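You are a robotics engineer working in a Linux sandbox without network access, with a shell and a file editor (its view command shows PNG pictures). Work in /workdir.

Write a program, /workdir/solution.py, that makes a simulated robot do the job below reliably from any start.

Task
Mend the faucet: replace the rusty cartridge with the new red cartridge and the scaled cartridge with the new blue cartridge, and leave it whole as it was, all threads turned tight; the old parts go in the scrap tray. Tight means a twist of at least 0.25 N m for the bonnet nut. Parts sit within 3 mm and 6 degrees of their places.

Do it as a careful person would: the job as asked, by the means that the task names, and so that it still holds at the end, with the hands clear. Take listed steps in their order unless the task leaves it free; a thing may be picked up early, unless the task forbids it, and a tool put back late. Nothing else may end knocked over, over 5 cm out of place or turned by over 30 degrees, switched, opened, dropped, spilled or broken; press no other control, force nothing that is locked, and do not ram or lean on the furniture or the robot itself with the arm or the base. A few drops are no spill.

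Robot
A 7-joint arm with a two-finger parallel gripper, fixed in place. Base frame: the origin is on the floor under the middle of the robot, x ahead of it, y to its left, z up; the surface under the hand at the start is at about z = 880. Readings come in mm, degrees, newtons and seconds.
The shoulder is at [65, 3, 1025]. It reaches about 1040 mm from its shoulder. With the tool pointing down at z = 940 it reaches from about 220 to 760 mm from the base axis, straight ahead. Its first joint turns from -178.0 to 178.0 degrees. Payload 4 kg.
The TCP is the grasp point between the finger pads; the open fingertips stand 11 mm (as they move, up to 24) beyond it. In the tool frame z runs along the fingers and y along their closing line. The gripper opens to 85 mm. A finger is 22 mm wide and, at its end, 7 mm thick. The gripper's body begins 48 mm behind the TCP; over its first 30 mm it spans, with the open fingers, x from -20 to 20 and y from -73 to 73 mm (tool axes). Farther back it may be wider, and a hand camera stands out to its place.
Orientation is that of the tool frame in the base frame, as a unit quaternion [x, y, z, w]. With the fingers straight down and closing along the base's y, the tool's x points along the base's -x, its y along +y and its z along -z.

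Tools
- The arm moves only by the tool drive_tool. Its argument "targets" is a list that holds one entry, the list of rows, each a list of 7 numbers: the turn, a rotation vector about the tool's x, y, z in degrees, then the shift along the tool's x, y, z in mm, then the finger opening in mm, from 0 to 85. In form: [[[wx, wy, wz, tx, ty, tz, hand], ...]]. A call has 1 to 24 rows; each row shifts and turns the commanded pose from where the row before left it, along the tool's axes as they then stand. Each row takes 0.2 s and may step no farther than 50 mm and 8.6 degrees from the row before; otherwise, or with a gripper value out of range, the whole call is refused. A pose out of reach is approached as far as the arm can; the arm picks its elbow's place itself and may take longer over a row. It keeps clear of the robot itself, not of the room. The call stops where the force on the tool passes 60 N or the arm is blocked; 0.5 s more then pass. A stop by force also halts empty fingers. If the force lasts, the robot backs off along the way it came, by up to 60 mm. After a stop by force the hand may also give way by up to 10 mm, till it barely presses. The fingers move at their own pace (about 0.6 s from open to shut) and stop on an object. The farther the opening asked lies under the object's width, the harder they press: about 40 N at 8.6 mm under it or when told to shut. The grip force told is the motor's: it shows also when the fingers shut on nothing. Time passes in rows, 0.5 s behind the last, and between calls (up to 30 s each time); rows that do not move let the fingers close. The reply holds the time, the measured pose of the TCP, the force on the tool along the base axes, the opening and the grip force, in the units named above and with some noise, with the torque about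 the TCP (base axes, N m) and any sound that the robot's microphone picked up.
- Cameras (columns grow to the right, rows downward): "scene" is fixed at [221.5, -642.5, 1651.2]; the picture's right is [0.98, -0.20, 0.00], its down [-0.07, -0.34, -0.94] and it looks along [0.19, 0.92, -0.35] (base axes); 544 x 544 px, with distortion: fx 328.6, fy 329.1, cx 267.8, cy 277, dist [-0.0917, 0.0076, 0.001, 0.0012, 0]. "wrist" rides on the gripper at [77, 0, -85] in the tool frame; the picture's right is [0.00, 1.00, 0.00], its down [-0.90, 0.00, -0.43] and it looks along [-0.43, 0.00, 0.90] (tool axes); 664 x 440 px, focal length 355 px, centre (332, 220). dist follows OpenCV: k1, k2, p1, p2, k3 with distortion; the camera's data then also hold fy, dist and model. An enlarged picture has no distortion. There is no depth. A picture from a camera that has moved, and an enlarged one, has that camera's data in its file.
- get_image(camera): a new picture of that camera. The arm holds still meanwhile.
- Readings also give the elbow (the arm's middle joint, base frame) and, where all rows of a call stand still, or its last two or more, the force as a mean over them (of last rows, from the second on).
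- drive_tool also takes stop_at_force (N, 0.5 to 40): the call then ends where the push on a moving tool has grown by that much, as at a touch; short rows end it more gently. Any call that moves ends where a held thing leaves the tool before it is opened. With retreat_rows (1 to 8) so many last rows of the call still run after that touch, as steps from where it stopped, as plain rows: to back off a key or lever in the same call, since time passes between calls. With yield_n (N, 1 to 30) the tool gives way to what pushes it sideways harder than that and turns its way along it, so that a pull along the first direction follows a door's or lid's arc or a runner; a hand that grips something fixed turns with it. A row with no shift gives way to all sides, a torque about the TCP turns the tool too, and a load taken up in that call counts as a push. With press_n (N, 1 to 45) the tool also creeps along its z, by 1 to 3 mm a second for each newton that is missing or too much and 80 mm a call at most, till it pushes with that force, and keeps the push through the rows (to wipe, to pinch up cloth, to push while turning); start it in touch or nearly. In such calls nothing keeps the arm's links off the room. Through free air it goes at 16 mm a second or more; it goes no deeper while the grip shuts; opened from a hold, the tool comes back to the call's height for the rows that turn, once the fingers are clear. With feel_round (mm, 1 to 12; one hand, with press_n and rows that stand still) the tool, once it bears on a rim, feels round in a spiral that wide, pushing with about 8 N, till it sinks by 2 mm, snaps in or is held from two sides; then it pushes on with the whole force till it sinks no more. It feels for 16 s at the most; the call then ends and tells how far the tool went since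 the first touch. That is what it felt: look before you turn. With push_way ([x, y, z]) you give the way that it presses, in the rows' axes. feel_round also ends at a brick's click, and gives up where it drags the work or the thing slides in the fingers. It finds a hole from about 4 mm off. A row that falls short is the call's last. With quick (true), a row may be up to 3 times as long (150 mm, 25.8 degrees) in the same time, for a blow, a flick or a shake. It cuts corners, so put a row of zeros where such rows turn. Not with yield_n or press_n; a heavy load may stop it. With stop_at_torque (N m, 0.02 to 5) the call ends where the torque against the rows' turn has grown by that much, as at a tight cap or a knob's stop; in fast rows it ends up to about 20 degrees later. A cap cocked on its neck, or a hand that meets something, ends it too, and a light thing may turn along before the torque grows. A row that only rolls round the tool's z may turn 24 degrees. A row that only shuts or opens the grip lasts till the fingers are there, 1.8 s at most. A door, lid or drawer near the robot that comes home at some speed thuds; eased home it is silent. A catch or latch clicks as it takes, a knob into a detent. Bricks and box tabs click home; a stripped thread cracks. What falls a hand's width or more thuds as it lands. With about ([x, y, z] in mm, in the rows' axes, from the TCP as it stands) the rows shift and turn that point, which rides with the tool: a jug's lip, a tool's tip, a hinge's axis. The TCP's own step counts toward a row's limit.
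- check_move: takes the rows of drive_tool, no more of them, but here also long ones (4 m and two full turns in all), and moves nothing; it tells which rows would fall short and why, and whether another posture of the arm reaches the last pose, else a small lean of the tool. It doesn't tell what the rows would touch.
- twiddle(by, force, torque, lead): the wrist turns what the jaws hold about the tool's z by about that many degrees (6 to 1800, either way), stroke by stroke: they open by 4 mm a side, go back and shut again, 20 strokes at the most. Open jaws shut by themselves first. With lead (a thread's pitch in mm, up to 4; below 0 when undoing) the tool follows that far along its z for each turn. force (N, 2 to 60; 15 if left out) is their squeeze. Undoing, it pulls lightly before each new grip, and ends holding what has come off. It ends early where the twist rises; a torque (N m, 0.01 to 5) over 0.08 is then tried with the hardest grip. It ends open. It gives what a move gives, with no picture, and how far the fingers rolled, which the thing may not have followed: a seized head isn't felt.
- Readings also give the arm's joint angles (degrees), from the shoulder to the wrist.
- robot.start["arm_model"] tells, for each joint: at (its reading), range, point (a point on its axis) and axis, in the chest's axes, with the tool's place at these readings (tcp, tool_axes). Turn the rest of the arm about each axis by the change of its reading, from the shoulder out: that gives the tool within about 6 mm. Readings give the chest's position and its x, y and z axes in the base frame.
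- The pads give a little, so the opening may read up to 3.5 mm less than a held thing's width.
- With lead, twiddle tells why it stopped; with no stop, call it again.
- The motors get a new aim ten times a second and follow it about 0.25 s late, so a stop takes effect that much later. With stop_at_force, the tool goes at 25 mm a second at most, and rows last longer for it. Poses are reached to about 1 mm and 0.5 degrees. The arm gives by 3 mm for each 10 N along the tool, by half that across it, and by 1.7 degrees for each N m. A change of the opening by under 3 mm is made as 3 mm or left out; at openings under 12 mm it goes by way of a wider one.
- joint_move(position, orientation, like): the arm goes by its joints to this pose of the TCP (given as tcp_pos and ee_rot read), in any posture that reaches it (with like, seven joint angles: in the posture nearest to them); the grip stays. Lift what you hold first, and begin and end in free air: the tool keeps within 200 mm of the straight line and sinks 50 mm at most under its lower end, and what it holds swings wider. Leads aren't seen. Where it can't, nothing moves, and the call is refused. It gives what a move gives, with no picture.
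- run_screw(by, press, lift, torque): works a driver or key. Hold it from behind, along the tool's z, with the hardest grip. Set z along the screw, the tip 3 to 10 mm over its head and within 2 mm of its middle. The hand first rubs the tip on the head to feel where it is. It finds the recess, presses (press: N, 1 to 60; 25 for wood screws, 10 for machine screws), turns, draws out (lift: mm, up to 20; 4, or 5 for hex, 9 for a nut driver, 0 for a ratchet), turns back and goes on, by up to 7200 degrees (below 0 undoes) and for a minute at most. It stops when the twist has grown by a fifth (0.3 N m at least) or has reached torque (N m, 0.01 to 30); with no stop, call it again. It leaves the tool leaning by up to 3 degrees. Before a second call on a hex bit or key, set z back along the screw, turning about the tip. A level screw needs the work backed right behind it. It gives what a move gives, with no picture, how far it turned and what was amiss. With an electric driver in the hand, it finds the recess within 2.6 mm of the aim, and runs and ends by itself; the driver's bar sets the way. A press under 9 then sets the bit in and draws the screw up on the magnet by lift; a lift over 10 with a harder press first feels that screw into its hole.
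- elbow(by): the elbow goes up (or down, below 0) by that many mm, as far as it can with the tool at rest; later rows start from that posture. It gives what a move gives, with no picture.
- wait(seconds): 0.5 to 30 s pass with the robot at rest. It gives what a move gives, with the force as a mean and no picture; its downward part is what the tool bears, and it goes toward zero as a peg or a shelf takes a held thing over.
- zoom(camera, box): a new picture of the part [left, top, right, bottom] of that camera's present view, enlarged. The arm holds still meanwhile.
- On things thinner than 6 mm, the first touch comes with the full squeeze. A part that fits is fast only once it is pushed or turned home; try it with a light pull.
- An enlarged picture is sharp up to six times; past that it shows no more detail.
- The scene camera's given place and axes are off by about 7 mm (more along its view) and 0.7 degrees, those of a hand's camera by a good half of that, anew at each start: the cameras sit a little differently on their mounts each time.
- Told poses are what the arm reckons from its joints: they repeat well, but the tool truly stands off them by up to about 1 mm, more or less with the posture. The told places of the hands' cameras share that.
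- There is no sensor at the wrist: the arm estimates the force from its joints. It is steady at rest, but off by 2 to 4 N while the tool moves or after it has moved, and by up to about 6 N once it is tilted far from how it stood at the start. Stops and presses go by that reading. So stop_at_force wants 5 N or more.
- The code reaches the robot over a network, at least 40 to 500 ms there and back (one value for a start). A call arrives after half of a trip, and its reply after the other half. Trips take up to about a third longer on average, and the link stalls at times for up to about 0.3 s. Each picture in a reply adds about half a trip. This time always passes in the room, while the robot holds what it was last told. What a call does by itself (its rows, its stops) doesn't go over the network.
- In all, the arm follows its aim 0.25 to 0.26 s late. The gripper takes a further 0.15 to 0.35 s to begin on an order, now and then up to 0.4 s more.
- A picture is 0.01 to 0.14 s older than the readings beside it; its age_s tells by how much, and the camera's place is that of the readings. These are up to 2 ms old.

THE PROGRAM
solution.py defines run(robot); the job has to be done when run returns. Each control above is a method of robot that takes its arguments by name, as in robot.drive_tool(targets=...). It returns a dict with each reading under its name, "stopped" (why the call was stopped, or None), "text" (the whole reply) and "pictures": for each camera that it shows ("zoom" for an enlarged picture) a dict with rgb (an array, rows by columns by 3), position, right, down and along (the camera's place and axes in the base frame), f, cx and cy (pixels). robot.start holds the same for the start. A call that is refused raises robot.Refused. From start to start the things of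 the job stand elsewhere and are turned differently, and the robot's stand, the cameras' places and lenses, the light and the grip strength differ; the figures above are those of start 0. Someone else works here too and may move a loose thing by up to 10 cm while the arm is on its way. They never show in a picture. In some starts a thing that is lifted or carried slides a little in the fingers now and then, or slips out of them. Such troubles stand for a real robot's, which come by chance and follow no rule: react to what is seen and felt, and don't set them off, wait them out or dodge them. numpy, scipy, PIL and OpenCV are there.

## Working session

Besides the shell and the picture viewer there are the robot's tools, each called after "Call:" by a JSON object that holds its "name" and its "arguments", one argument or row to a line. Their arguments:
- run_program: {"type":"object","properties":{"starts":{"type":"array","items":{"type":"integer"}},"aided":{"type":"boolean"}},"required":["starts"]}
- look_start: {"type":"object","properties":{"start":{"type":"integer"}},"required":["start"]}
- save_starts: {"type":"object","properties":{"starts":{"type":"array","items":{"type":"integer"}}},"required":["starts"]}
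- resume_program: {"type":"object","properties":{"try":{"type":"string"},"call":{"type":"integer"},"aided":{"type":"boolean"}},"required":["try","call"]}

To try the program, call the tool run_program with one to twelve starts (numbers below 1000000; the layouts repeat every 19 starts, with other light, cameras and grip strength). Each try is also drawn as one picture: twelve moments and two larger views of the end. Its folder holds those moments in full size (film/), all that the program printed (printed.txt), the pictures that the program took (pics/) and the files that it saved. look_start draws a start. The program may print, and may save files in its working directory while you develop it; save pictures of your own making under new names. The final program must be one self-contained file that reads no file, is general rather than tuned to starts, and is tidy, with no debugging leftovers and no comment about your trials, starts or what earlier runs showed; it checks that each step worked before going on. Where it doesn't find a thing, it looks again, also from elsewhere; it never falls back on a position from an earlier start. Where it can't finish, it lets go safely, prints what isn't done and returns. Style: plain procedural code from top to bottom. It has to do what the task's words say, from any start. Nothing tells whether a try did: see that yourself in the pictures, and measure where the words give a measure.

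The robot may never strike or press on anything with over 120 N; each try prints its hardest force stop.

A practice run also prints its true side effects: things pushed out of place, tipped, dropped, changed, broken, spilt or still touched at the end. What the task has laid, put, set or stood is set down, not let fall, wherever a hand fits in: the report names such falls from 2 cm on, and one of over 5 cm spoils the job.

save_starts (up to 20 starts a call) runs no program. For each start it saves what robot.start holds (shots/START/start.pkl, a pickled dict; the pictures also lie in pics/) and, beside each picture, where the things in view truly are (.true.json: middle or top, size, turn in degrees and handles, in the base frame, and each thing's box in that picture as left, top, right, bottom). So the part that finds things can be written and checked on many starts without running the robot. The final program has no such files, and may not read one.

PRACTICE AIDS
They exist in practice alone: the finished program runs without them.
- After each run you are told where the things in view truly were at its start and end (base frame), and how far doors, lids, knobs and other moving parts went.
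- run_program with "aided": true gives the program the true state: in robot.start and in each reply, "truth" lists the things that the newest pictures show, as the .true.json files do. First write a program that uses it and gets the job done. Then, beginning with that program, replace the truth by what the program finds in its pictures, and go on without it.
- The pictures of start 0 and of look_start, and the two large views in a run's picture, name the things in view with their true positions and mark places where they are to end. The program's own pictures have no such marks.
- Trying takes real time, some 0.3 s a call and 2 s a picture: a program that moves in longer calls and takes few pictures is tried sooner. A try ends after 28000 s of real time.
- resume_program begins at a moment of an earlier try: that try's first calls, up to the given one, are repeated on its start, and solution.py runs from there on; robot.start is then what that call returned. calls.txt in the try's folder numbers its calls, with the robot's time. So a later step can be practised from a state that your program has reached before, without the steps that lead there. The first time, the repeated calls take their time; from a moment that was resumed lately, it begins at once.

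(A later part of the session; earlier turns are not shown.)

```bash
cd /workdir && cat src/g_find.py
```

```text
# ---------------------------------------------------------------- finding the other things

def known_pixels(view):
    """Where the parts whose places are known show in this view."""
    mask = np.zeros(view['rgb'].shape[:2], np.uint8)
    for part in S['parts']:
        if part['place'] not in ('hand', 'lost'):
            points = part_points(part['shape'], part['foot'], part['axes'])
            cv2.fillConvexPoly(mask, cv2.convexHull(project(view, points).astype(np.int32)), 1)
    return cv2.dilate(mask, np.ones((11, 11))) > 0


def bare_pixels(view):
    """Where the picture shows bare bench: wide, smooth stretches of one hue."""
    light, slope = light_and_slope(view)
    _, patches, stats, _ = cv2.connectedComponentsWithStats((slope > 0.28).astype(np.uint8))
    rough = ((patches > 0) & (stats[patches, cv2.CC_STAT_AREA] > 60)) | (light.max(-1) < 7.5)
    hue, unclipped = light / light.mean(-1, keepdims=True), light.max(-1) < 15.6
    usual = np.median(hue[~rough & unclipped & (light.min(-1) > 9)], 0)
    rough |= unclipped & (np.linalg.norm(hue - usual, axis=-1) > 0.045)
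    _, patches, stats, _ = cv2.connectedComponentsWithStats(cv2.erode((~rough).astype(np.uint8), np.ones((5, 5))))
    return ((patches > 0) & (stats[patches, cv2.CC_STAT_AREA] > 4000)).astype(np.float32)


def survey():
    """Take wide pictures of the bench all round the faucet, to compare later ones with."""
    S['survey'] = []
    for along, front in ((190, 85), (190, -140), (0, -140), (-180, -140), (-180, 85), (0, 85)):
        place = on_faucet(along, front)
        view_from(place, 20, 320, [azimuth(place)])
        view = look()
        S['survey'].append(dict(view, known=known_pixels(view)))


def map_clutter():
    """Note how high other things stand on the bench: up to where some surveyed picture sees bare bench past them."""
    grid = level_grid(on_faucet(0, 0), 480, 4)
    bare = [bare_pixels(view) for view in S['survey']]
    solid, heights = (distances(obstacles(), grid + 2 * UP) > 14) & ~within_tray(grid), 0
    for height in range(2, 70, 8):
        for view, mask in zip(S['survey'], bare):
            solid &= sample(mask, project(view, grid + height * UP)) < 0.5
        heights += np.float32(8) * solid
    S['clutter'] = (grid[0, 0], heights)


def overviews():
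    """Each surveyed picture with a new one from the same pose."""
    S['grip'] = 85
    rise = max(S['bench'] + 200 - S['p'][2], 0)
    move(at_height(S['p'], min(S['p'][2] + rise, ceiling(S['p'], S['R']))))
    for before in S['survey']:
        travel(*before['hand'][:2])
        yield before, look()


def in_tray(x, y, height=0.0):
    middle, yaw = S['tray']
    return at_height(middle, S['bench'] + height) + x * heading(yaw) + y * heading(yaw + 90)


def within_tray(point):
    middle, yaw = S['tray']
    return (np.abs((point - middle) @ heading(np.array([yaw, yaw + 90])).T) < TRAY_HALF).all(-1)


def fit_tray(view):
    """Where the yellow tray fits best in this view: score, middle and direction."""
    grid, shade = level_grid(on_faucet(0, 0), 460, 4), tint(view['rgb'], 'yellow')
    yellow, seen = 1.0, True
    for level in (grid + 3 * UP, grid + (TRAY_HEIGHT - 1) * UP):
        pixels = project(view, level)
        yellow = np.minimum(yellow, np.clip(8 * sample(shade, pixels) - 3.2, -1, 1))
        seen = seen & in_picture(view, pixels) & ((level - view['p']) @ view['R'][:, 2] > 0)
    patch, fits = level_grid(np.zeros(3), 120, 4), []
    for yaw in range(0, 180, 3):
        beyond = (np.abs(patch @ heading(np.array([yaw, yaw + 90])).T) - TRAY_HALF).max(-1)
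        inner, outer = beyond < 0, (beyond > 0) & (beyond < 20)
        score = cv2.filter2D(yellow * seen, -1, (inner / inner.sum() - 0.5 * outer / outer.sum()).astype(np.float32))
        fits.append((score.max(), grid.reshape(-1, 3)[score.argmax()], yaw))
    return max(fits, key=by_first)


def tray_has_moved(view):
    """Whether this view shows bench where the tray was, or the tray where it was not. The dark hand tells nothing."""
    x, y, _ = level_grid(np.zeros(3), 120, 5).reshape(-1, 3).T
    beyond = np.maximum(np.abs(x) - TRAY_HALF[0], np.abs(y) - TRAY_HALF[1])
    pixels = project(view, in_tray(x[:, None], y[:, None], TRAY_HEIGHT / 2))
    rgb = sample(view['rgb'], pixels)
    yellow, telling = tint(rgb, 'yellow') > 0.4, in_picture(view, pixels) & (rgb.max(-1) > 100)
    wrong = np.where(yellow, beyond > 16, beyond < -12)
    return np.sum(wrong & telling) > 0.4 * np.sum(yellow & telling)


def find_tray():
    """Look straight at the tray where it was last seen, and all round if it is not there."""
    seen = S['tray'] = S['tray'] or max((fit_tray(view) for view in S['survey']), key=by_first)[1:]
    for _ in range(3):
        view_from(seen[0], 22, 300)
        score, *seen = fit_tray(look())
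        if score > 0.5:
            for part in parts_at('tray') if apart(seen[0], S['tray'][0]) > 8 else ():
                part['foot'] = seen[0] + turn(wrap(seen[1] - S['tray'][1], 180) * UP) @ (part['foot'] - S['tray'][0])
            S['tray'] = seen
            return
        seen = max((fit_tray(view) for _, view in overviews()), key=by_first)[1:]
    raise Trouble('the scrap tray is not to be seen')


def middle_of(part):
    return part['foot'] + part['shape']['top'] / 2 * part['axes'][:, 2]


def parts_at(place):
    return [part for part in S['parts'] if part['place'] == place]


def beside(part):
    """The part, and all that shares its valve with it."""
    return parts_at(part['place']) if part['place'] in S['valves'] else [part]


def top_of(side):
    return max(parts_at(side), key=lambda part: (part['shape']['seated'], part['shape']['top']))


def bare_shape(part):
    """What shows of the part's shape: a valve hides a cartridge's body."""
    shape = part['shape']
    if shape is CARTRIDGE and part['place'] in S['valves']:
        return dict(shape, drums=shape['drums'][1:], circles=shape['circles'][:1])
    return shape


def sight(part, reach):
    """Look for a standing part from here, within reach of its known place: its foot and axes, or None."""
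    view = look_closely(middle_of(part), reach + (55 if part['shape'] is HANDLE else 32))
    share, foot, axes = fit_nearby(view, bare_shape(part), part['foot'], part['axes'], reach)
    return (foot, axes) if share > 0.4 else None


def shift_valve(side, shift):
    for part in parts_at(side):
        part['foot'] = part['foot'] + shift


def follow_valve(side):
    """Look at the valve's top part, from two sides if it seems shifted. Tells by how much, or None if it is not seen."""
    top, shifts, yaws = top_of(side), [], ()
    for _ in range(3):
        view_from(middle_of(top), 20, 150, yaws, parts_at(side))
        found = sight(top, 10)
        yaws = yaw_and_lean(S['R'])[0] + np.array([-120, 120])
        if found:
            top['axes'] = found[1]
            shifts.append(found[0] - top['foot'])
            if np.linalg.norm(shifts[-1]) < 0.9:
                return 0.0
        if len(shifts) == 2:
            shift_valve(side, np.mean(shifts, 0))
            return np.linalg.norm(np.mean(shifts, 0))
    return None


def refind_faucet():
    """Find the stand again after it was shifted: the two valves' top parts at their spacing."""
    fits = {side: [] for side in S['valves']}
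    for side, found in fits.items():
        top = top_of(side)
        shape = hub_of(bare_shape(top))
        for front in (-60, 60):
            view_from(middle_of(top) + front * heading(faucet_line() + 90), 15, 260, [faucet_line()], parts_at(side))
            view = look()
            for foot in level_grid(top['foot'], 120, 40).reshape(-1, 3):
                share, foot, _ = fit_shift(view, shape, foot, np.eye(3), 22)
                found.append((share, foot - top['foot']))
    pairs = [(hot[0] * cold[0], hot[1], cold[1]) for hot in fits['hot'] for cold in fits['cold']
             if abs(apart(cap_of('hot') + hot[1], cap_of('cold') + cold[1]) - VALVE_SPACING) < 5]
    score, *shifts = max(pairs, key=by_first, default=[0])
    if score > 0.2:
        for side, shift in zip(('hot', 'cold'), shifts):
            shift_valve(side, shift)


def check_valve(side):
    """Make sure that the valve's top part is there, and follow the faucet if it has shifted."""
    shift = follow_valve(side)
    if shift is None:
        refind_faucet()
    if shift is None or shift > 3:
        shifts = {each: follow_valve(each) for each in S['valves']}
        if shifts[side] is None:
            top = top_of(side)
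            if top['shape'] is not SEAT:
                top['place'] = 'lost'
            raise Trouble(f"the {top['name']} is not to be seen on the faucet")


def coloured_spots(view, colour):
    """Places where something of this colour shows at the height of a cartridge's collar, other than the caps."""
    shade = cv2.GaussianBlur(tint(view['rgb'], colour), (0, 0), 3)
    caps = project(view, [middle_of(valve['handle']) + 14 * UP for valve in S['valves'].values()])
    pixels = [pixel for pixel in peaks(shade, 0.45, 8, 25)[0] if np.linalg.norm(caps - pixel, axis=1).min() > 15]
    points = on_plane(view, np.reshape(pixels, (-1, 2)), S['bench'] + 33)
    return [point for point in points if apart(point, on_faucet(0, 0)) < 400 and distances(obstacles(), point) > 8]


def find_cartridge(part):
    """Find a new cartridge among the spots of its colour, the nearest to the faucet first."""
    spots = [spot for view in S['survey'] for spot in coloured_spots(view, part['colour'])]
    for spot in sorted(spots, key=lambda spot: apart(spot, on_faucet(0, 0)))[:8]:
        part['foot'] = at_height(spot, S['bench'])
        view_from(middle_of(part), 20, 190)
        found = sight(part, 16)
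        if found:
            part.update(foot=found[0], place='bench')
            return
    search(part)


def news(before, view, colour):
    """How much there is round each pixel that was not there before, or that has the colour."""
    light, slope = light_and_slope(view)
    pixels = np.dstack(np.meshgrid(np.arange(light.shape[1]), np.arange(light.shape[0])))
    source = project(before, on_plane(view, pixels, S['bench'] + 20))
    old = sample(light_and_slope(before)[0], source)
    old += np.median(light - old, axis=(0, 1))
    change = np.maximum(light - cv2.dilate(old, np.ones((5, 5))), cv2.erode(old, np.ones((5, 5))) - light).max(-1)
    new = (change > 0.8) & (cv2.dilate(slope, np.ones((9, 9))) > 0.4) & in_picture(before, source) & ~before['known']
    if colour:
        new |= tint(view['rgb'], colour) > 0.45
    return cv2.GaussianBlur((new & ~known_pixels(view)).astype(np.float32), (0, 0), 14, borderType=cv2.BORDER_CONSTANT)


def changed_spots(part):
    """Places on the bench or the stand where something new shows, each with how clearly."""
    grid = level_grid(on_faucet(0, 0, 18), 450, 5)
    along, front, _ = from_faucet(grid)
    grid[(np.abs(along) < TOP_PLATE[1]) & (np.abs(front) < TOP_PLATE[2]), 2] += DECK[4] - 4
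    seen = np.sort([sample(news(before, view, part['colour']), project(view, grid)) for before, view in overviews()], 0)
    score = (seen[-1] + 0.5 * seen[-2] + 0.25 * seen[-3]) * (np.linalg.norm(grid - SHOULDER, axis=-1) < 760)
    return [(height, grid[row, column]) for (column, row), height in zip(*peaks(score, 0.12, 8, 13))]


def collar_colour(views, foot, axes):
    """Red or blue if a cartridge at this pose shows that colour, else None."""
    ring = heading(np.arange(0, 360, 15.0)) @ axes.T
    pixels = []
    for view in views:
        facing = ring[ring @ unit(view['p'] - foot) > 0]
        points = foot + np.vstack([13 * facing + 32 * axes[:, 2], 15 * facing + 29 * axes[:, 2]])
        pixels.extend(sample(view['rgb'], project(view, points)))
    return next((colour for colour in ('red', 'blue') if np.median(tint(np.array(pixels), colour)) > 0.3), None)


def identify(part, spot):
    """Look at a spot from three sides for a part in any pose. Tells whether it is there, and notes how."""
    shape, side, bench = part['shape'], part['side'], S['bench']
    part['place'], S['grip'] = 'lost', 85
    seat = S['valves'][side]['seat']['foot']
    on_valve = apart(spot, seat) < 14
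    views, yaws = [], ()
    for _ in range(3):
        view_from(spot, 32, 240, yaws, parts_at(side) if on_valve else ())
        views.append(look_closely(spot, 80))
        yaws = [yaw_and_lean(views[0]['hand'][1])[0] + 120 * len(views)]
    if on_valve:
        levels = bench + shape['seated'] + np.arange(0, 31 if shape is not NUT else 55, 3)
    else:
        levels = bench + np.array([46, 50, 54, 58, 62] if spot[2] > bench + 45 else [4] if within_tray(spot) else [0])
    share, foot, axes = fit_anyhow(views, shape, spot, levels)
    if share < 0.4 or (shape is CARTRIDGE and collar_colour(views, foot, axes) != part['colour']):
        return False
    if any(other['place'] != 'lost' and other['shape'] is shape and np.linalg.norm(other['foot'] - foot) < 20
           for other in S['parts']):
        return False
    part.update(foot=foot, axes=axes, place='astray')
    if axes[2, 2] > 0.992:
        upright = turn(bearing(axes[:, 0]) * UP)
        if apart(foot, seat) < 2.5:
            part.update(foot=at_height(seat, foot[2]), axes=upright, place=side)
        elif foot[2] < bench + 8:
            place = 'tray' if within_tray(foot) else 'bench'
            part.update(foot=at_height(foot, bench + TRAY_FLOOR * (place == 'tray')), axes=upright, place=place)
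    return True


def search(part):
    """Find a part that is not where it was left: on its valve, or wherever the bench has changed."""
    part['place'], last = 'lost', part['foot']
    on_valve = S['valves'][part['side']]['seat']['foot'] + (part['shape']['seated'] - SEAT['seated'] + 25) * UP
    spots = changed_spots(part) + [(0.6 if apart(last, on_valve) < 60 else 0.2, on_valve)]
    for _, spot in sorted(spots, key=lambda entry: apart(entry[1], last) / 1500 - entry[0]):
        if identify(part, spot):
            return
    raise Trouble(f"the {part['name']} is not to be seen")


def find_ports(part):
    """Turn the cartridge's axes to its two dark ports, seen from the side."""
    angles, yaws, seen, brass = np.arange(360.0), (), [], []
    for _ in range(3):
        view_from(part['foot'] + 14 * UP, 42, 250, yaws, [part])
        view = look_closely(part['foot'] + 14 * UP, 25)
        rough = fit_shift(view, CARTRIDGE, part['foot'], part['axes'], 3, view['R'])
        share, foot, _ = fit_finely([view], CARTRIDGE, *rough[1:], view['R'].T[:2])
        if share < 0.45:
            raise Trouble(f"the {part['name']} has moved")
        ring = foot + 11.3 * heading(angles) + np.arange(12.5, 16)[:, None, None] * UP
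        facing = (np.abs(wrap(angles - bearing(view['p'] - foot))) < 52) & in_sight(view, ring[0])
        r, g, b = sample(view['rgb'], project(view, ring[:, facing])).mean(0).T
        seen.extend(angles[facing])
        brass.extend((r - b) / (r + g + b + 30))
        unseen = np.setdiff1d(angles % 180, np.array(seen) % 180)
        if len(unseen) < 10:
            break
        gap = bearing(heading(2 * unseen).sum(0)) / 2
        yaws = (gap, gap + 180)
    spins = np.arange(0, 180, 0.5)
    inside = np.clip((22.5 - np.abs(wrap(np.array(seen) - spins[:, None], 180))) / 2, 0, 1)
    match = [-np.corrcoef(port, brass)[0, 1] if port.std() else 0 for port in inside]
    if max(match) < 0.6:
        raise Trouble(f"the ports of the {part['name']} do not show")
    part['axes'] = turn(spins[np.argmax(match)] * UP)


def twist_of(part):
    """How far a seated cartridge's ports are from lying across the faucet, as the teeth of its stem show."""
    height, *radii = STEM_TEETH
    corners = np.resize(radii, 33)[:, None] * heading(np.linspace(0, 360, 33) + faucet_line()) + height * UP
    flanks = np.diff(corners, axis=0)
    points, tangents = np.vstack([corners[:-1] + 0.3 * flanks, corners[:-1] + 0.7 * flanks]), np.vstack([flanks, flanks])
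    view_from(middle_of(part), 20, 150, without=beside(part))
    view = look_closely(part['foot'] + height * UP, 16)
    feet, spins = level_grid(part['foot'], 2.4, 0.15).reshape(-1, 1, 3), np.arange(-11, 11.5, 0.5)
    shares = [agreement(view, feet + points @ turn(-spin * UP), tangents @ turn(-spin * UP), 0.1).max() for spin in spins]
    return spins[np.argmax(shares)]


def locate(part):
    """Find exactly where a part is now."""
    if part['place'] in S['valves']:
        return check_valve(part['place'])
    if part['place'] == 'lost' or (part['place'] == 'astray' and not identify(part, middle_of(part))):
        search(part)
    if part['place'] in ('bench', 'tray'):
        S['grip'] = 85
        view_from(middle_of(part), 20, 190, without=[part])
        found = sight(part, 14)
        if not found:
            part['place'] = 'lost'
            raise Trouble(f"the {part['name']} has moved")
        part['foot'], part['axes'] = found


def free_bench(near):
    """Look behind the faucet, near a place. Tells for a grid of points how far each is from any unknown thing."""
    middle, line = on_faucet(0, -135), heading(faucet_line())
    view_from(middle + 0.4 * ((near - middle) @ line) * line, 24, 340, [faucet_line() + 90])
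    view, grid = look(), level_grid(middle, 300, 2)
    pixels = project(view, grid)
    shaded = sample(cv2.dilate(known_pixels(view).astype(np.float32), np.ones((41, 41))), pixels) > 0.9
    bare = (sample(bare_pixels(view), pixels) > 0.9) | (shaded & (clutter_height(grid) < 4))
    return grid[0, 0], 2 * cv2.distanceTransform(bare.astype(np.uint8), cv2.DIST_L2, 5)


def leaning_cost(blocks, points, spot, spin):
    """How hard it is for a leaning hand to get at the top of a part that lies here, pointing this way."""
    p, costs = spot + 15 * heading(spin) + 25 * UP, [5000]
    for R in (hand_axes(spin + 180) @ turn([0, 48, 0]), hand_axes(spin) @ turn([0, -36, 0])):
        costs.append(hazard(blocks, points, [(p, R), (p + 70 * UP, R)]) + 150 * max(strain(p, R) + 10, 0))
    return min(costs)


def bench_goals(part, lying):
    """Costs, spots and spins for a part on bare bench behind the faucet, to stand there or to lie till it is stood up."""
    corner, free = free_bench(part['foot'])
    pitch = 20 if lying else 10
    spots = np.array([on_faucet(along, front) for along in range(-220, 221, pitch) for front in range(-220, -89, pitch)])
    blocks, points = obstacles([part]), hand_points(85 if part['shape'] is HANDLE else 60)
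    bare, clear = sample(free, (spots - corner)[:, :2] / 2), distances(blocks, spots + 20 * UP)
    away = np.hypot(*(spots - middle_of(part)).T[:2])
    costs = 2 * away + 8 * np.maximum(55 - bare, 0) + 8 * np.maximum(65 - clear, 0) + 1000 * lying * (away < 30)
    usable = (bare > 28 + 10 * lying) & (clear > 40 + 5 * lying)
    usable &= [NEAREST + 30 < apart(spot, SHOULDER) < 620 for spot in spots]
    goals = []
    for cost, spot in zip(costs[usable], spots[usable]):
        spins = np.arange(0, 360, 15)
        if part['shape'] is HANDLE and not lying:
            tips = spot + 55 * heading(spins)
            spins = spins[np.minimum(sample(free, (tips - corner)[:, :2] / 2), distances(blocks, tips + 20 * UP)) > 18]
        goals += [(cost + (leaning_cost(blocks, points, spot, spin) if lying else 0), spot, spin) for spin in spins]
    if not goals:
        raise Trouble(f"there is no room on the bench for the {part['name']}")
    return sorted(goals, key=by_first)


def tray_goals(part):
    """Costs, spots and spins for standing a part in the tray, clear of the walls and of what is in it."""
    spots = [in_tray(x, y, TRAY_FLOOR) for x in (-18, 0, 18) for y in (-36, 0, 36)]
    spots = [spot for spot in spots if all(apart(spot, other['foot']) > 50 for other in parts_at('tray') if other is not part)]
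    return sorted([(2 * apart(spot, SHOULDER), spot, spin) for spot in spots for spin in range(0, 360, 20)], key=by_first)


def valve_goals(part, side):
    """Costs, spots and spins for a part on its valve: the lever outward, the ports across, the nut on its thread."""
    shape, line = part['shape'], faucet_line()
    foot = at_height(S['valves'][side]['seat']['foot'], S['bench'] + shape['seated'])
    if shape is HANDLE:
        return [(0, foot, line if side == 'hot' else line + 180)]
    if shape is CARTRIDGE:
        return [(0, foot, line + 90), (0, foot, line - 90)]
    return [(0, foot + THREAD_LENGTH * UP, spin) for spin in range(0, 360, 15)]
```

```bash
cd /workdir && cat src/h_carry.py
```

```text
# ---------------------------------------------------------------- picking up and putting down

def points_of(part):
    return part_points(part['shape'], part['foot'], part['axes'])


def clear_height(place, without=None):
    """The height at which a fingertip or a foot passes over this place."""
    if place in S['valves']:
        return 14 + max(part['foot'][2] + part['shape']['top'] for part in parts_at(place) if part is not without)
    if place == 'astray':
        under = [side for side, valve in S['valves'].items() if apart(valve['seat']['foot'], without['foot']) < 45]
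        return max([40 + points_of(without)[:, 2].min()] + [clear_height(side) for side in under])
    return S['bench'] + 14 + (TRAY_HEIGHT if place == 'tray' else 0)


def effort(p, R):
    return abs(last_joint(p, R) - last_joint(S['p'], S['R']))


def hazard(blocks, points, poses):
    """A cost for the hand in these poses, for coming near things or near a failed try; without end if it cannot be there."""
    p, R = poses[0]
    if not all(reachable(*pose) for pose in poses) or p[2] + (points[points[:, 2] < -20] @ R[2]).min() < S['bench'] + 3:
        return np.inf
    spare = room(blocks, points, poses, 2)
    misses = sum(np.linalg.norm(p - q) < 25 and R[:, 2] @ Q[:, 2] > 0.95 and abs(R[:, 1] @ Q[:, 1]) > 0.9 for q, Q in S['misses'])
    return 150 * max(11 - spare, 0) + 200 * cluttered(points, p, R) + 1500 * misses if spare > 2 else np.inf


def best_placing(part, grasp, place, goals, limit=np.inf):
    """The best way, under this cost, to set down a part that is held by this grasp: cost, hand pose and spot."""
    blocks = obstacles([part] + (parts_at(place) if place in S['valves'] else []))
    offset, axes = grasp['hold']
    stand, upright = offset + axes @ grasp['stance'][0], axes @ grasp['stance'][1]
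    points, best = hand_points(grasp['open']), (limit, None, None, None)
    for cost, spot, spin in goals:
        if cost >= best[0]:
            break
        R = turn(spin * UP) @ upright.T
        p = spot - R @ stand
        cost += 0.4 * effort(p, R)
        if cost < best[0]:
            cost += hazard(blocks, points, [(p, R), (p + (clear_height(place, part) - spot[2]) * UP, R)])
            best = min(best, (cost, p, R, spot), key=by_first)
    return best


def approaches(part):
    """Tool axes for gripping a part, each with the direction that is to end upward: its own z, or else another."""
    axes = part['axes']
    axis, frames = axes[:, 2], []
    for twist in range(0, 360, 15):
        level = hand_axes(bearing(axis) + twist)
        own = axes @ turn([0 if axis[2] > 0 else 180, 0, 0]) @ hand_axes(twist)
        if abs(axis[2]) < 0.7:
            frames += [(level, axis), (level, unit(UP - axis * axis[2]))]
        else:
            frames.append((own, axis * np.sign(axis[2])))
        if axis[2] <= -0.7 and (part['shape'] is not HANDLE or abs(own[:, 1] @ axes[:, 0]) > 0.99):
            frames += [(own, own[:, 0]), (own, -own[:, 0])]
        if 0.25 < abs(axis[2]) < 0.99:
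            frames.append((level, UP))
    for (frame, up), pitch in product(frames, range(-60, 61, 12)):
        R = frame @ turn([0, pitch, 0])
        if min(-R[2, 2], -R[:, 2] @ up) > 0.48 and abs(R[:, 1] @ up) < 0.25:
            yield R, up


def tips_clear(points, p, R, up, width, shallow):
    """The TCP, moved from p till the fingertips stay over the part's underside."""
    tips = np.array([(x, y, fingertip(width) - 0.5) for x in (-11, 11) for y in (-width / 2, width / 2)]) @ R.T
    for way, gap in ((UP, 1 + shallow), (up, 1)):
        p = p + way * max((points @ way).min() + gap - ((p + tips) @ way).min(), 0)
    return p


def between_pads(points, p, R):
    """The TCP, moved from p to the middle of what lies in the fingers' way, its width, and whether the pads can hold it."""
    x, y, z = ((points - p) @ R).T
    inside, held = (np.abs(x) < 13) & (z < TIP + 1), (np.abs(x) < 9) & (z < TIP - 3)
    if not held.any():
        return p, 0, False
    width = np.ptp(y[inside])
    return p + (y[inside].min() + width / 2) * R[:, 1], width, 8 < width < 79 and np.ptp(y[held]) > width - 1.5


def grips(part, R, up, lay, across):
    """Where a hand with these axes may grip a part: a cost, the TCP, the width, and whether it is a mere pinch."""
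    shape, foot, axes = part['shape'], part['foot'], part['axes']
    points = part_points(shape, foot, axes, 9)
    by_lever = shape is HANDLE and abs(R[:, 1] @ axes[:, 0]) > 0.7 and abs(axes[2, 2]) < 0.7
    for (index, (height, width)), shallow in product(enumerate(shape['grips']), (0, 10)):
        p, firm = foot + (20 if by_lever else height) * axes[:, 2], True
        if not across:
            p, width, firm = between_pads(points, tips_clear(points, p, R, up, 0, shallow), R)
        if firm:
            yield 600 * index + 150 * shallow, tips_clear(points, p, R, up, width, shallow), width, False
    for height, depth in product(np.linspace(3, shape['top'] - 3, int(shape['top'] / 10) + 1), (4, 10)) if lay else ():
        p = tips_clear(points, foot + height * axes[:, 2] + (depth - TIP) * R[:, 2], R, up, 0, 3)
        p, width, firm = between_pads(points, p, R)
        if firm:
            yield 2500 - 100 * depth, p + (TIP - fingertip(width)) * R[:, 2], width, True


def grasps(part, lay):
    """Ways to grip a part and then to lay it down, or else to stand it up, each with a cost."""
    shape, foot, axes = part['shape'], part['foot'], part['axes']
    points = points_of(part)
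    for R, up in approaches(part):
        along_axis, along_lever = abs(R[:, 1] @ axes[:, 2]), abs(R[:, 1] @ axes[:, 0]) * (shape is HANDLE)
        across = max(along_axis, along_lever) < 0.3
        skewed = not across and max(along_axis, along_lever) < 0.97
        ends_upright, as_it_is = up @ axes[:, 2] > 0.9999, up[2] > 0.9 and abs(up @ axes[:, 2]) > 0.25
        if (lay and ends_upright and not as_it_is) or (not lay and (skewed or not ends_upright)):
            continue
        stance = (np.zeros(3), np.eye(3))
        if lay:
            spot = points.mean(0) + ((points - points.mean(0)) @ up).min() * up
            level = axes[:, 2] if abs(up @ axes[:, 2]) < 0.95 else axes[:, 1]
            level = unit(level - (level @ up) * up)
            stance = ((spot - foot) @ axes, axes.T @ np.column_stack([level, np.cross(up, level), up]))
        leans = np.degrees(np.arccos(np.clip([-R[2, 2], -R[:, 2] @ up], -1, 1)))
        cost = 15 * leans.sum() + 20 * np.ptp(leans) + 2000 * abs(R[2, 1]) + 1500 * skewed
        cost += 1150 * (along_axis + along_lever) if across else 1000
        cost += 2000 * (1 + part['tries']) * (lay and as_it_is)
        for more, p, width, pinch in grips(part, R, up, lay, across):
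            grasp = {'p': p, 'R': R, 'hold': ((foot - p) @ R, R.T @ axes), 'stance': stance, 'width': width,
                     'plain': across and not (more or lay), 'skewed': skewed, 'pinch': pinch, 'lay': lay}
            more += effort(p, R)
            if shape is HANDLE and part['place'] in S['valves']:
                more += 12 * max(apart(p - HAND_LENGTH * R[:, 2], SHOULDER) - STRONG_REACH, 0)
            for slack in (17, 8):
                yield cost + more + 60 * (17 - slack), dict(grasp, open=min(width + slack, 85))


def best_grasp(part, place, goals, limit):
    """The plainest grasp, under this cost, that has room both here and at the goal, or None."""
    blocks, best = obstacles(beside(part)), (limit, None)
    top = max(points_of(part)[:, 2].max() + 14, clear_height(part['place'], part))
    for cost, grasp in sorted(grasps(part, place == 'aside'), key=by_first):
        p, R = grasp['p'], grasp['R']
        if cost + goals[0][0] >= best[0] or not (grasp['plain'] or {place, part['place']}.isdisjoint(S['valves'])):
            continue
        tip, half = fingertip(grasp['width']), grasp['open'] / 2
        if room(blocks, box_points((-11, 11), (-half, half), (tip, tip), pitch=4), [(p, R)]) < 0:
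            continue        # something else would come between the fingers
        grasp['near'] = near = p - 25 * grasp['pinch'] * R[:, 2]
        grasp['above'] = above = at_height(near, max(top + TIP + 3, near[2]))
        cost += hazard(blocks, hand_points(grasp['open']), [(q, R) for q in (p, near, (near + above) / 2, above)])
        if cost < best[0]:
            cost += 100 * np.clip(10 - room(blocks, hand_points(grasp['width']), [(near + 80 * UP, R)]), 0, 15)
            more, there, _, _ = best_placing(part, grasp, place, goals, best[0] - cost)
            if there is not None:
                best = (cost + more, grasp)
    return best[1]


def draw_off(part):
    """Free the held part from its valve by a light pull, else by short brisk ones. Tells whether it came."""
    p, R = S['p'], S['R']
    if feel_to(p + 8 * UP, R, force=10):
        return True
    for step in () if part['shape'] is NUT else (6, 9, 17):
        move(p + 16 * UP, R, step)
        if S['p'][2] - p[2] > 12 and S['force'][2] > -12:
            return True
        move(p, R, step=4)
    return False


def pick_up(part, grasp):
    """Take a part by this grasp and lift it clear."""
    source, p, R, above = part['place'], grasp['p'], grasp['R'], grasp['above']
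    S['grip'] = grasp['open']
    S['misses'].append((p, R))
    travel(above, R)
    if source != 'astray':
        found = sight(part, 6)
        if not found or (source in S['valves'] and apart(found[0], part['foot']) > 2.5):
            raise Trouble(f"the {part['name']} has moved")
        if source not in S['valves']:
            p, above = p + found[0] - part['foot'], above + found[0] - part['foot']
            part['foot'], part['axes'] = found
    settle(above, R)
    if not feel_to(p, R):
        move(above, R)
        raise Trouble(f"the fingers met something on their way round the {part['name']}")
    settle(p, R)
    if (4 if grasp['skewed'] else grasp['width'] - 4) < set_grip(0) < grasp['width'] + 4:
        offset = (part['foot'] - S['p']) @ S['R']
        grasp.update(width=S['width'], hold=(np.array([offset[0], grasp['hold'][0][1], offset[2]]), S['R'].T @ part['axes']))
        clear = S['p'] + (clear_height(source, part) - points_of(part)[:, 2].min()) * UP
        S['held'] = part
        part.update(place='hand', grasp=grasp)
        if source in ('bench', 'tray') or draw_off(part):
            S['misses'].pop()
            return move(clear, R, step=5)
        S['held'], part['place'] = None, source
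    set_grip(grasp['open'])
    move(above, R)
    if part['shape'] is NUT and source in S['valves']:
        turn_nut(source, 360)
    raise Trouble(f"the {part['name']} did not come along")


def has_slid(part):
    """See whether the held part has slid between the fingers; if so, take note of how it sits now."""
    shape, (offset, axes) = part['shape'], part['grasp']['hold']
    view = look_closely(S['p'] + S['R'] @ (offset + shape['top'] / 2 * axes[:, 2]), 72 if shape is HANDLE else 42)
    p, R = S['p'], S['R']
    foot, axes = p + R @ offset, R @ axes
    shifts, turns = R.T[[0, 2]], [R[:, 1], axes[:, 2]] if shape is HANDLE else [R[:, 1]]
    near = fit_finely([view], shape, foot, axes, shifts, turns)
    pivots = [turn(pitch * R[:, 1]) for pitch in range(-24, 25, 6)]
    far = max((fit_shift(view, shape, p + Q @ (foot - p) + sag * R[:, 2], Q @ axes, 14, R[:, [0, 2, 1]])
               for Q in pivots for sag in (0, 16)), key=by_first)
    far = fit_finely([view], shape, *far[1:], shifts, turns)
    share, new_foot, new_axes = far if far[0] > near[0] + 0.08 else near
    shift, depthwise = new_foot - foot, unit(foot + 0.8 * shape['top'] * axes[:, 2] - view['p'])
    shift -= 0.7 * (shift @ depthwise) * depthwise      # one picture tells depth poorly
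    slid = share > 0.4 and (np.linalg.norm(shift) > 2.3 or angle_between(axes, new_axes) > 3.5)
    if slid:
        part['grasp']['hold'] = ((new_foot - p) @ R, R.T @ new_axes)
    return slid


def hover(part, place, goals):
    """Carry the held part to just over the best of the goals: the hand's pose for setting it down, and the spot."""
    _, p, R, spot = best_placing(part, part['grasp'], place, goals)
    if spot is None:
        raise Trouble(f"the hand has no room to put the {part['name']} down")
    above = p + (clear_height(place) - spot[2]) * UP
    try:
        travel(above, R)
    except Trouble:
        if S['held']:
            S['misses'].append((p, R))
        raise
    settle(above, R)
    return p, R, spot


def put_down(part, place, goals):
    """Carry the held part to one of the goals, lower it by touch and let go."""
    shape, grasp, on_valve = part['shape'], part['grasp'], place in S['valves']
    p, R, spot = hover(part, place, goals)
    if not grasp['lay'] and (has_slid(part) or abs(S['width'] - grasp['width']) > 5):
        if on_valve:
            raise Trouble(f"the {part['name']} has slid in the fingers")
        p, R, spot = hover(part, place, sorted([(5 * apart(goal[1], spot), *goal[1:]) for goal in goals], key=by_first))
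    if place == 'tray' and tray_has_moved(look()):
        raise Trouble('the scrap tray has moved')
    above, down = S['p'], [float(x) for x in -R[2]]
    feel_to(p - 5 * UP, R)
    if on_valve and S['p'][2] - p[2] > 4.5:
        drive([[0] * 6] * 2, press_n=12, feel_round=3, push_way=down)
    short = S['p'][2] - p[2] > (4.5 if on_valve else 8)
    if short and (on_valve or place == 'tray'):
        move(above, R, step=5)
        S['misses'].append((p, R))
        raise Trouble(f"the {part['name']} met something on its way down")
    if on_valve and shape is not NUT:
        drive([[0] * 6] * 10, press_n=15, push_way=down)
        move(S['p'] + 0.3 * UP * max(S['force'][2] - 3, 0))
    part.update(foot=p + R @ grasp['hold'][0], axes=R @ grasp['hold'][1])
    S['held'], part['place'] = None, 'astray' if short or grasp['lay'] else place
    set_grip(grasp['open'])
    move(at_height(S['p'], max(clear_height(place), points_of(part)[:, 2].max() + 14) + TIP + 3))


def goals_at(part, place):
    if place in ('bench', 'aside'):
        return bench_goals(part, place == 'aside')
    if place == 'tray':
        find_tray()
        return tray_goals(part)
    check_valve(place)
    if part['shape'] is CARTRIDGE:
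        find_ports(part)
    return valve_goals(part, place)


def stages(part, place):
    """Where a part may go next on its way to a place, the best first, each with the most that a grasp may cost."""
    if part['place'] == 'astray':
        part['tries'] += 1
        return [('bench', 3000 + 2000 * part['tries']), ('aside', np.inf)]
    part['tries'] = 0
    direct = part['place'] == 'bench' if place in S['valves'] else place == 'tray'
    return [(place, np.inf)] * direct + [('bench', np.inf)] + [('aside', np.inf)] * (part['place'] == 'bench')


def carry(part, place):
    """Take a part one stage nearer to its place: straight there, else by way of the bench. Tells where it went."""
    if S['held']:
        goal = 'aside' if part['grasp']['lay'] else 'bench' if place in S['valves'] else place
        put_down(part, goal, goals_at(part, goal))
        if goal == 'bench' and len(S['misses']) > 1:
            part['place'] = 'astray'        # it may not stand the way up that it is thought to
        return goal
    for goal, limit in stages(part, place):
        goals = goals_at(part, goal)
        grasp = best_grasp(part, goal, goals, limit)
        if grasp:
            pick_up(part, grasp)
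            put_down(part, goal, goals)
            return goal
    if place == 'tray' and within_tray(middle_of(part)):
        part['place'] = place
        return place
    raise Trouble(f"the hand has no room to take the {part['name']}")


def bring(part, place):
    """Take a part to the bench, the tray or a valve, and see that it is there."""
    went, S['misses'] = None if place in S['valves'] else place, []
    for _ in range(24):
        try:
            if not S['held']:
                locate(part)
                if part['place'] == place and (went == place or place == 'bench'):
                    return
            went = None
            went = carry(part, place)
        except Trouble as trouble:
            print(f'Trying again: {trouble}.')
    raise Trouble(f"the {part['name']} could not be brought to its place")
```

```bash
cd /workdir && cat src/i_screw.py src/z_run.py; cat dev/trace.py; cat dev/y0.py; cat dev/ed.py; ls dev runs
```

```text
# ---------------------------------------------------------------- turning the nuts

def free_sweep(side):
    """The first and last yaw of the widest roll that the open hand can make round this valve's nut."""
    p = at_height(S['valves'][side]['seat']['foot'], S['bench'] + NUT['seated'] + NUT_GRIP)
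    blocks, points = obstacles(parts_at(side)), hand_points(NUT_OPENING)
    sweeps = [[]]
    for yaw in azimuth(p) + np.arange(5 - ROLL_RANGE, ROLL_RANGE, 5):
        if room(blocks, points, [(p, hand_axes(yaw))]) > 9:
            sweeps[-1].append(yaw)
        else:
            sweeps.append([])
    widest = max(sweeps, key=len)
    if len(widest) < 10:
        raise Trouble(f'the hand has no room to turn the {side} bonnet nut')
    return widest[0], widest[-1]


def turn_nut(side, angle):
    """Turn a nut stroke by stroke: undo it by this angle, or (below 0) do it up till it is tight. Tells if it is."""
    nut, way = S['valves'][side]['nut'], np.sign(angle)
    first, last = free_sweep(side)[::int(way)]
    seated = S['bench'] + NUT['seated']
    S['grip'] = NUT_OPENING
    if apart(S['p'], nut['foot']) > 3:
        travel(at_height(nut['foot'], clear_height(side) + TIP), hand_axes(first))
    move(at_height(nut['foot'], S['p'][2]), hand_axes(first))
    if not feel_to(nut['foot'] + NUT_GRIP * UP):
        move(at_height(S['p'], clear_height(side) + TIP))
        raise Trouble(f"the fingers met something on their way round the {nut['name']}")
    turned, stops = 0.0, 0
    while turned < abs(angle) - 5 and stops < 2:
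        settle(nut['foot'] + NUT_GRIP * UP, hand_axes(first))
        if abs(set_grip(0) - NUT_WIDTH) > 4:
            break
        if way > 0:
            stroke, stopped = roll(min(last - first, angle - turned), 14, THREAD_PITCH)
        else:
            drive([[0, 0, 0, 0, 0, 1.0]])
            stroke, stopped = roll(last - first, 10 if turned + first - last < 750 else 3.4, THREAD_PITCH,
                                   stop_at_torque=TIGHT_TORQUE * (1 if turned < 1400 else 0.7))
        turned += stroke
        stops = (stops + 1 if stroke < 25 else 1) if stopped else 0
        height = nut['foot'][2] + way * stroke / 360 * THREAD_PITCH
        nut['foot'] = at_height(nut['foot'], np.clip(height, seated, seated + THREAD_LENGTH))
        set_grip(NUT_OPENING)
        if turned < abs(angle) - 5 and stops < 2:
            roll(-way * max(stroke, 1), 22)
    move(at_height(S['p'], clear_height(side) + TIP))
    if stops == 2:
        nut['foot'] = at_height(nut['foot'], seated)
    return stops == 2 and turned > 600


# ---------------------------------------------------------------- the job

def undo_nut(side):
    """Unscrew the nut. Should that go wrong, it is turned further when it does not lift off."""
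    try:
        check_valve(side)
        turn_nut(side, 1100)
    except Trouble as trouble:
        print(f'Trying again: {trouble}.')


def fit_cartridge(side):
    """Put the new cartridge in; if it has twisted on the way, take it out and begin anew."""
    cartridge = S['valves'][side]['new']
    for allowed in (3.5, 3.5, 5, 5.5):
        bring(cartridge, side)
        try:
            if abs(twist_of(cartridge)) <= allowed:
                return
            print(f"Trying again: the {cartridge['name']} sits twisted.")
        except Trouble as trouble:
            print(f'Trying again: {trouble}.')
    raise Trouble(f"the {cartridge['name']} does not sit straight")


def fit_nut(side):
    """Put the nut on and turn it tight; if it does not run true, take it off and begin anew."""
    nut = S['valves'][side]['nut']
    for _ in range(3):
        bring(nut, side)
        try:
            if turn_nut(side, -2000):
                return check_valve(side)
            print(f"Trying again: the {nut['name']} did not come tight.")
            turn_nut(side, 360)
        except Trouble as trouble:
            print(f'Trying again: {trouble}.')
    raise Trouble(f"the {nut['name']} does not come tight")


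def press_cap(side):
    """Press a handle down with the fingertips. Tells whether it snapped in, or sits as low as it did at first."""
    above = cap_of(side) + (TIP + 30) * UP
    for force in (25, 45, 45, 45):
        met = touch_cap(side)
        home = met and force > 25 and S['p'][2] < S['touches'][side] + 0.55
        if met and not home:
            home = 'snap' in drive([[0] * 6] * 12, press_n=force)['text'].partition('heard')[2]
        move(above, step=8)
        settle(above, S['R'])
        if home or not met:
            break
    set_grip(85)
    return home


def fit_handle(side):
    """Put the handle on and press it home, with its lever as it was."""
    handle = S['valves'][side]['handle']
    for _ in range(3):
        bring(handle, side)
        try:
            home = press_cap(side)
            check_valve(side)
            if home and abs(wrap(bearing(handle['axes'][:, 0]) - valve_goals(handle, side)[0][2])) < 4:
                return
            print(f"Trying again: the {handle['name']} does not sit as it should.")
        except Trouble as trouble:
            print(f'Trying again: {trouble}.')
    raise Trouble(f"the {handle['name']} does not go home")


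def mend(side):
    valve = S['valves'][side]
    bring(valve['handle'], 'bench')
    undo_nut(side)
    bring(valve['nut'], 'bench')
    bring(valve['old'], 'tray')
    fit_cartridge(side)
    fit_nut(side)
    fit_handle(side)


def let_go():
    """Lower whatever is still in the hand till it rests on something, open, and rise clear."""
    if S['held']:
        S['held'] = None
        feel_to(at_height(S['p'], S['bench'] + TIP))
        set_grip(min(S['width'] + 12, 85))
    move(at_height(S['p'], min(max(S['p'][2] + 60, S['bench'] + 200), ceiling(S['p'], S['R']))))


def list_undone():
    if not S['valves']:
        print('Neither cartridge is replaced.')
    for side, valve in S['valves'].items():
        for key, place in (('old', 'tray'), ('new', side), ('nut', side), ('handle', side)):
            if valve[key]['place'] != place:
                print(f"The {valve[key]['name']} is not in its place.")


def run(robot):
    S.update(robot=robot, mount=np.zeros(6), bench=880.0, grip=85, held=None, tray=None, valves={},
             misses=[], clutter=(np.zeros(3), np.zeros((2, 2), np.float32)))
    note(robot.start)
    lens = view_of(robot.start['pictures']['wrist'])
    S.update(lens=lens, eye=(lens['p'] - S['p']) @ S['R'], eye_axes=S['R'].T @ lens['R'], eye_offset=np.zeros(3))
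    try:
        measure_faucet()
        survey()
        find_tray()
        for valve in S['valves'].values():
            find_cartridge(valve['new'])
        map_clutter()
        for side in S['valves']:
            mend(side)
        find_tray()
        for valve in S['valves'].values():
            bring(valve['old'], 'tray')
        print('Both cartridges are replaced, the faucet is whole again and the old parts are in the scrap tray.')
    except (Trouble, robot.Refused) as trouble:
        print(f'Not finished: {trouble}.')
        list_undone()
    let_go()


# ======== development tracing
import builtins as _b, pickle as _pk, time as _tm, re as _re, traceback as _tb
np.set_printoptions(precision=2,suppress=True,linewidth=220)
_D={'n':0,'truth':None,'clock':0,'depth':0,'meta':{},'snap':{}}
def log(*a):
    with open('log.txt','a') as f: _b.print('%4d %5.0f '%(_D['n'],_D['clock'])+'  '*_D['depth'],*a,file=f)
def print(*a):
    log('PRINT',*a); _b.print(_D['n'],*a)
class _Proxy:
    def __init__(s,r): s._r=r; s.start=r.start; s.Refused=r.Refused
    def __getattr__(s,name):
        def call(**k):
            if 'lens' in S: _D['snap'][_D['n']]=_pk.dumps({k:(dict(v,rgb=None,edges=None) if k=='lens' else v) for k,v in S.items() if k not in('robot','survey','clutter')})
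            _D['n']+=1
            r=getattr(s._r,name)(**k)
            if r.get('truth') is not None and r.get('pictures'): _D['truth']=r['truth']
            if 'clock' in r: _D['clock']=r['clock']
            _D['last']=r
            heard=_re.findall(r'heard.*',r['text'])
            if name in('zoom','get_image'):
                h=S.get('held')
                _D['meta'][_D['n']]=dict(eye=S['eye'],eye_axes=S['eye_axes'],eye_offset=S['eye_offset'],p=S['p'],R=S['R'],width=S['width'],mount=S['mount'],bench=S['bench'],truth=r.get('truth'),held=h and dict(h),parts=[dict(q) for q in S.get('parts',[])])
            elif r['stopped'] or heard or 'short' in r['text'] or k.get('press_n'):
                log('>',name,{a:b for a,b in k.items() if a not in('targets','push_way')},'stop:',(r['stopped'] or '')[:70],heard,np.array(r['tcp_pos']),'F',np.array(r['force']),'Tz',r['wrist_torque'][2],'w',r['grip_width'], r['text'][:150].replace('\n',' | ') if 'short' in r['text'] or k.get('feel_round') else '')
            return r
        return call
def _truth(part):
    T=_D['truth'] or []
    n=part['name']; key='bonnet nut' if 'nut' in n else n.replace('handle','lever handle')
    c=[t for t in T if t['name']==key and 'centre' in t]
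    if not c: return None
    ref=S['p'] if part['place']=='hand' or part['foot'] is None else part['foot']
    return min(c,key=lambda t:np.linalg.norm(np.array(t['centre'])-ref))
def _ts(t): return '-' if t is None else 'T%s yaw%s tilt%s z%s'%(t['centre'],t['yaw'],t['tilt'],t['foot_top_z'])
def _fmt(x):
    if isinstance(x,dict): return x.get('name','{}')
    if isinstance(x,(list,tuple)): return '[%d]'%len(x) if len(x)>4 else '('+' '.join(_fmt(y) for y in x)+')'
    if isinstance(x,np.ndarray): return str(x) if x.ndim==1 else ('ax%.1f/%.1f'%(bearing(x[:,0]),np.degrees(np.arccos(min(1,abs(x[2,2]))))) if x.shape==(3,3) else 'arr')
    if isinstance(x,float): return '%.2f'%x
    return str(x)
def _trace(name,enter=False,extra=None):
    if name not in globals(): return
    f=globals()[name]
    def g(*a,**k):
        if enter: log(name,*map(_fmt,a)); _D['depth']+=1
        t=_tm.process_time()
        try: r=f(*a,**k)
        except Exception as e:
            if enter: _D['depth']-=1
            log('!!',name,repr(e)); raise
        if enter: _D['depth']-=1
        if not enter or r is not None or extra: log(name,*([] if enter else map(_fmt,a)),'->',_fmt(r),extra(a,r) if extra else '',('cpu%.1f'%(_tm.process_time()-t) if _tm.process_time()-t>1.5 and not enter else ''))
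        return r
    globals()[name]=g
for _n in ('bring','pick_up','put_down','turn_nut','check_valve','find_cartridge','bench_goals','measure_faucet','survey','find_tray','refind_faucet','draw_off','press_cap','search'): _trace(_n,True)
for _n in ('follow_valve','fit_nearby','fit_tray','free_sweep','roll'): _trace(_n)
_trace('fit_mount',extra=lambda a,r:'eye %s off %s mount %s bench %.2f %s %s'%(S['eye'],S['eye_offset'],S['mount'],S['bench'],cap_of('hot'),cap_of('cold')))
_trace('changed_spots',extra=lambda a,r:' '.join('%.2f%s'%(h,p.round()) for h,p in r))
_trace('collar_colour')
_trace('twist_of',extra=lambda a,r:'line %.1f %s'%(faucet_line(),_ts(_truth(a[0]))))
_trace('fit_anyhow',extra=lambda a,r:'mid %s z %s x %s'%(r[1]+a[1]['top']/2*r[2][:,2],r[2][:,2],r[2][:,0]))
_trace('identify',extra=lambda a,r:a[0]['place']+' '+_ts(_truth(a[0])))
_trace('best_grasp',extra=lambda a,r:r and 'p %s z %s yaw %.0f w %.1f/%.0f lay %s'%(r['p'],r['R'][:,2],yaw_and_lean(r['R'])[0],r['width'],r['open'],r['lay']))
_trace('sight',extra=lambda a,r:_ts(_truth(a[0])))
_trace('find_ports',extra=lambda a,r:'spin %.1f %s'%(bearing(a[0]['axes'][:,0]),_ts(_truth(a[0]))))
_trace('has_slid',extra=lambda a,r:'hold %s pitch %.1f | p %s %s %s'%(a[0]['grasp']['hold'][0],np.degrees(np.arcsin(a[0]['grasp']['hold'][1][0,2])),S['p'],_fmt(S['R']),_ts(_truth(a[0]))))
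_trace('feel_to',extra=lambda a,r:'at %s F %s'%(S['p'],S['force']))
_trace('travel',extra=lambda a,r:'err %.1f j %s drift %.0f'%(np.linalg.norm(S['p']-a[0]),S['joints'].round(),wrap(S['joints'][6]-last_joint(S['p'],S['R']))))
_thm=tray_has_moved
def tray_has_moved(view):
    x, y, _ = level_grid(np.zeros(3), 120, 5).reshape(-1, 3).T
    beyond = np.maximum(np.abs(x) - TRAY_HALF[0], np.abs(y) - TRAY_HALF[1])
    pixels = project(view, in_tray(x[:, None], y[:, None], TRAY_HEIGHT / 2))
    rgb = sample(view['rgb'], pixels)
    yellow, telling = tint(rgb, 'yellow') > 0.4, in_picture(view, pixels) & (rgb.max(-1) > 100)
    log('traycheck yellow',np.sum(yellow&telling),'out',np.sum(yellow&telling&(beyond>16)),'gaps',np.sum(~yellow&telling&(beyond<-12)))
    return _thm(view)
_ff=fit_finely
def fit_finely(view,shape,foot,axes,shifts,turns=(),slacks=(0.6,0.3)):
    r=_ff(view,shape,foot,axes,shifts,turns,slacks)
    if len(view)>1: log('  multi %.2f'%r[0],r[1],r[2][:,2],r[2][:,0]) if r[0]>0.3 else 0
    if S.get('held') and shape is S['held']['shape'] and len(turns): log('  inhand %.2f'%r[0],(r[1]-S['p'])@S['R']-S['held']['grasp']['hold'][0],'%.1f'%angle_between(r[2],S['R']@S['held']['grasp']['hold'][1]))
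    return r
_run=run
def run(robot):
    try: _run(_Proxy(robot))
    except Exception: log(_tb.format_exc()); _b.print('CRASH',_tb.format_exc()[-300:])
    finally:
        log('END cpu %.0f'%_tm.process_time())
        _pk.dump(_D['meta'],open('meta.pkl','wb')); _pk.dump(_D['snap'],open('snap.pkl','wb')); _pk.dump([{k:x for k,x in v.items() if k!='edges'} for v in S.get('survey',[])],open('survey.pkl','wb')); _pk.dump(S.get('clutter'),open('clutter.pkl','wb'))
def restore(robot,run,n):
    S.update(_pk.loads(_pk.load(open(f'/workdir/runs/{run}/snap.pkl','rb'))[n])); S['robot']=robot; _D['n']=n
    S['survey']=_pk.load(open(f'/workdir/runs/{run}/survey.pkl','rb'))
    S['clutter']=_pk.load(open(f'/workdir/runs/{run}/clutter.pkl','rb'))
    S.setdefault('elbow',SHOULDER+400*UP)
    S['lens']['rgb']=np.zeros((440,664,3),np.uint8); S['lens'].pop('edges',0)
    for q in S['parts']: q['shape']={26:NUT if 'rests' in q['shape'] or 'grip' in q['shape'] else SEAT,69:CARTRIDGE,28.5:HANDLE}[q['shape']['top']]

def drop(part, along, front, height, lean, speed=0, yaw=None):
    locate(part)
    goals=parking_goals(part); g=best_grasp(part,'bench',goals); pick_up(part,g)
    p=on_faucet(along,front,height); R=hand_axes(yaw_and_lean(S['R'])[0] if yaw is None else yaw,np.array(lean,float))
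    travel(p,R)
    S['held']=None; S['grip']=85
    d=S['R'].T@(speed*heading(faucet_line()))
    drive([[0,0,0,*d]]*3); part.update(place='lost',foot=S['p']); rest(5)
    log('DROPPED',part['name'],S['p'])
def recover(part,place='bench'):
    try: bring(part,place); log('RECOVERED',part['name'],_ts(_truth(part)))
    except Trouble as t: log('FAILED',t); raise
def prelude(robot):
    S.update(robot=robot, mount=np.zeros(6), bench=880.0, grip=85, held=None, tray=None)
    note(robot.start)
    lens = view_of(robot.start['pictures']['wrist'])
    S.update(lens=lens, eye=(lens['p'] - S['p']) @ S['R'], eye_axes=S['R'].T @ lens['R'], eye_offset=np.zeros(3))
    measure_faucet(); survey(); find_tray()
    for valve in S['valves'].values(): find_cartridge(valve['new'])
    map_clutter(); valve=S['valves']['hot']
    bring(valve['handle'], 'bench'); check_valve('hot'); turn_nut('hot', 1100); bring(valve['nut'], 'bench')
    log('PRELUDE DONE')
_id=identify
_cnt=[0]
def identify(part,spot):
    _cnt[0]+=1
    if _cnt[0]>_LIM[0]: raise RuntimeError('dev limit')
    return _id(part,spot)
_LIM=[12]
def sub(p,a,b,new):
    p='/workdir/'+p; s=open(p).read(); i=s.index(a); j=s.index(b,i+1) if b else len(s)
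    open(p,'w').write(s[:i]+new+s[j:])
def rep(p,a,b):
    p='/workdir/'+p; s=open(p).read(); assert a in s,(p,a); open(p,'w').write(s.replace(a,b))
dev:
callmap.py
data.py
e1.py
e2.py
e3.py
e4.py
e5.py
e6.py
e7.py
e8.py
e9.py
ed.py
env.py
f1.py
f2.py
f3.py
f4.py
f5.py
f6.py
f7.py
f8.py
f9.py
final.py
g1.py
g10.py
g11.py
g12.py
g13.py
g2.py
g3.py
g4.py
g5.py
g6.py
g7.py
g8.py
g9.py
h1.py
h2.py
h3.py
h4.py
h5.py
held.sh
holds.py
ih.py
lg.sh
lib0.py
log.py
mc.py
mc.sh
mont.py
n1.py
n2.py
n3.py
n4.py
n5.py
n6.py
p1.py
p2.py
p3.py
p4.py
p5.py
p6.py
rl.sh
t1.py
trace.py
v0.py
x1.py
x2.py
x3.py
x4.py
x5.py
y0.py
y1.py
y2.py
y3.py
y4.py
y5.py
y6.py
y7.py
y8.py
y9.py

runs:
002_start15
002_start17
003_start0
004_start0
005_start0
006_start0
007_start0
008_start0
009_start0
010_start0
011_start0
012_start0
015_start0
015_start1
015_start17
015_start18
015_start2
015_start26
016_start0
017_start1
017_start17
017_start18
017_start2
017_start26
018_start22
019_start0
020_start0
020_start18
020_start2
021_start0
022_start0
022_start2
023_start1
023_start3
023_start4
023_start5
023_start6
023_start7
023_start8
023_start9
024_start9
025_start9
026_start9
027_start5
028_start10
028_start11
028_start12
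028_start13
028_start14
028_start15
028_start16
028_start17
028_start18
028_start9
029_start10
029_start14
030_start10
030_start14
031_start10
031_start14
032_start0
032_start11
032_start12
032_start13
032_start16
032_start17
032_start18
032_start9
033_start11
034_start0
034_start11
034_start13
034_start16
034_start17
034_start18
034_start9
035_start1
035_start18
035_start2
035_start3
036_start18
036_start4
036_start5
036_start6
036_start7
037_start11
037_start18
037_start20
037_start21
037_start22
037_start23
037_start24
037_start25
037_start26
037_start27
037_start29
037_start33
038_start26
039_start24
040_start24
041_start24
042_start24
043_start24
044_start10
044_start12
044_start14
044_start15
044_start19
044_start24
044_start26
044_start8
045_start60
045_start61
045_start62
045_start63
045_start64
045_start65
045_start66
045_start67
045_start68
045_start69
045_start70
045_start71
046_start100
046_start109
046_start72
046_start73
046_start74
046_start75
046_start76
046_start77
046_start78
046_start81
046_start83
046_start90
047_start1200
047_start1201
047_start1202
047_start1203
047_start1204
047_start1205
047_start1206
047_start1207
047_start1208
047_start1209
047_start1210
047_start1211
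048_start1206
049_start1206
050_start1206
051_start1206
052_start1206
053_start1206
054_start1301
054_start1306
054_start1307
054_start1308
054_start1309
054_start1310
054_start1311
054_start1312
054_start1313
054_start1320
054_start1321
054_start1322
055_start1308
056_start1308
057_start1200
057_start1206
057_start1307
057_start1308
057_start1310
057_start1312
058_start1400
058_start1401
058_start1402
058_start1403
058_start1404
058_start1405
058_start1406
058_start1407
058_start1408
058_start1409
058_start1410
058_start1411
059_start1410
```

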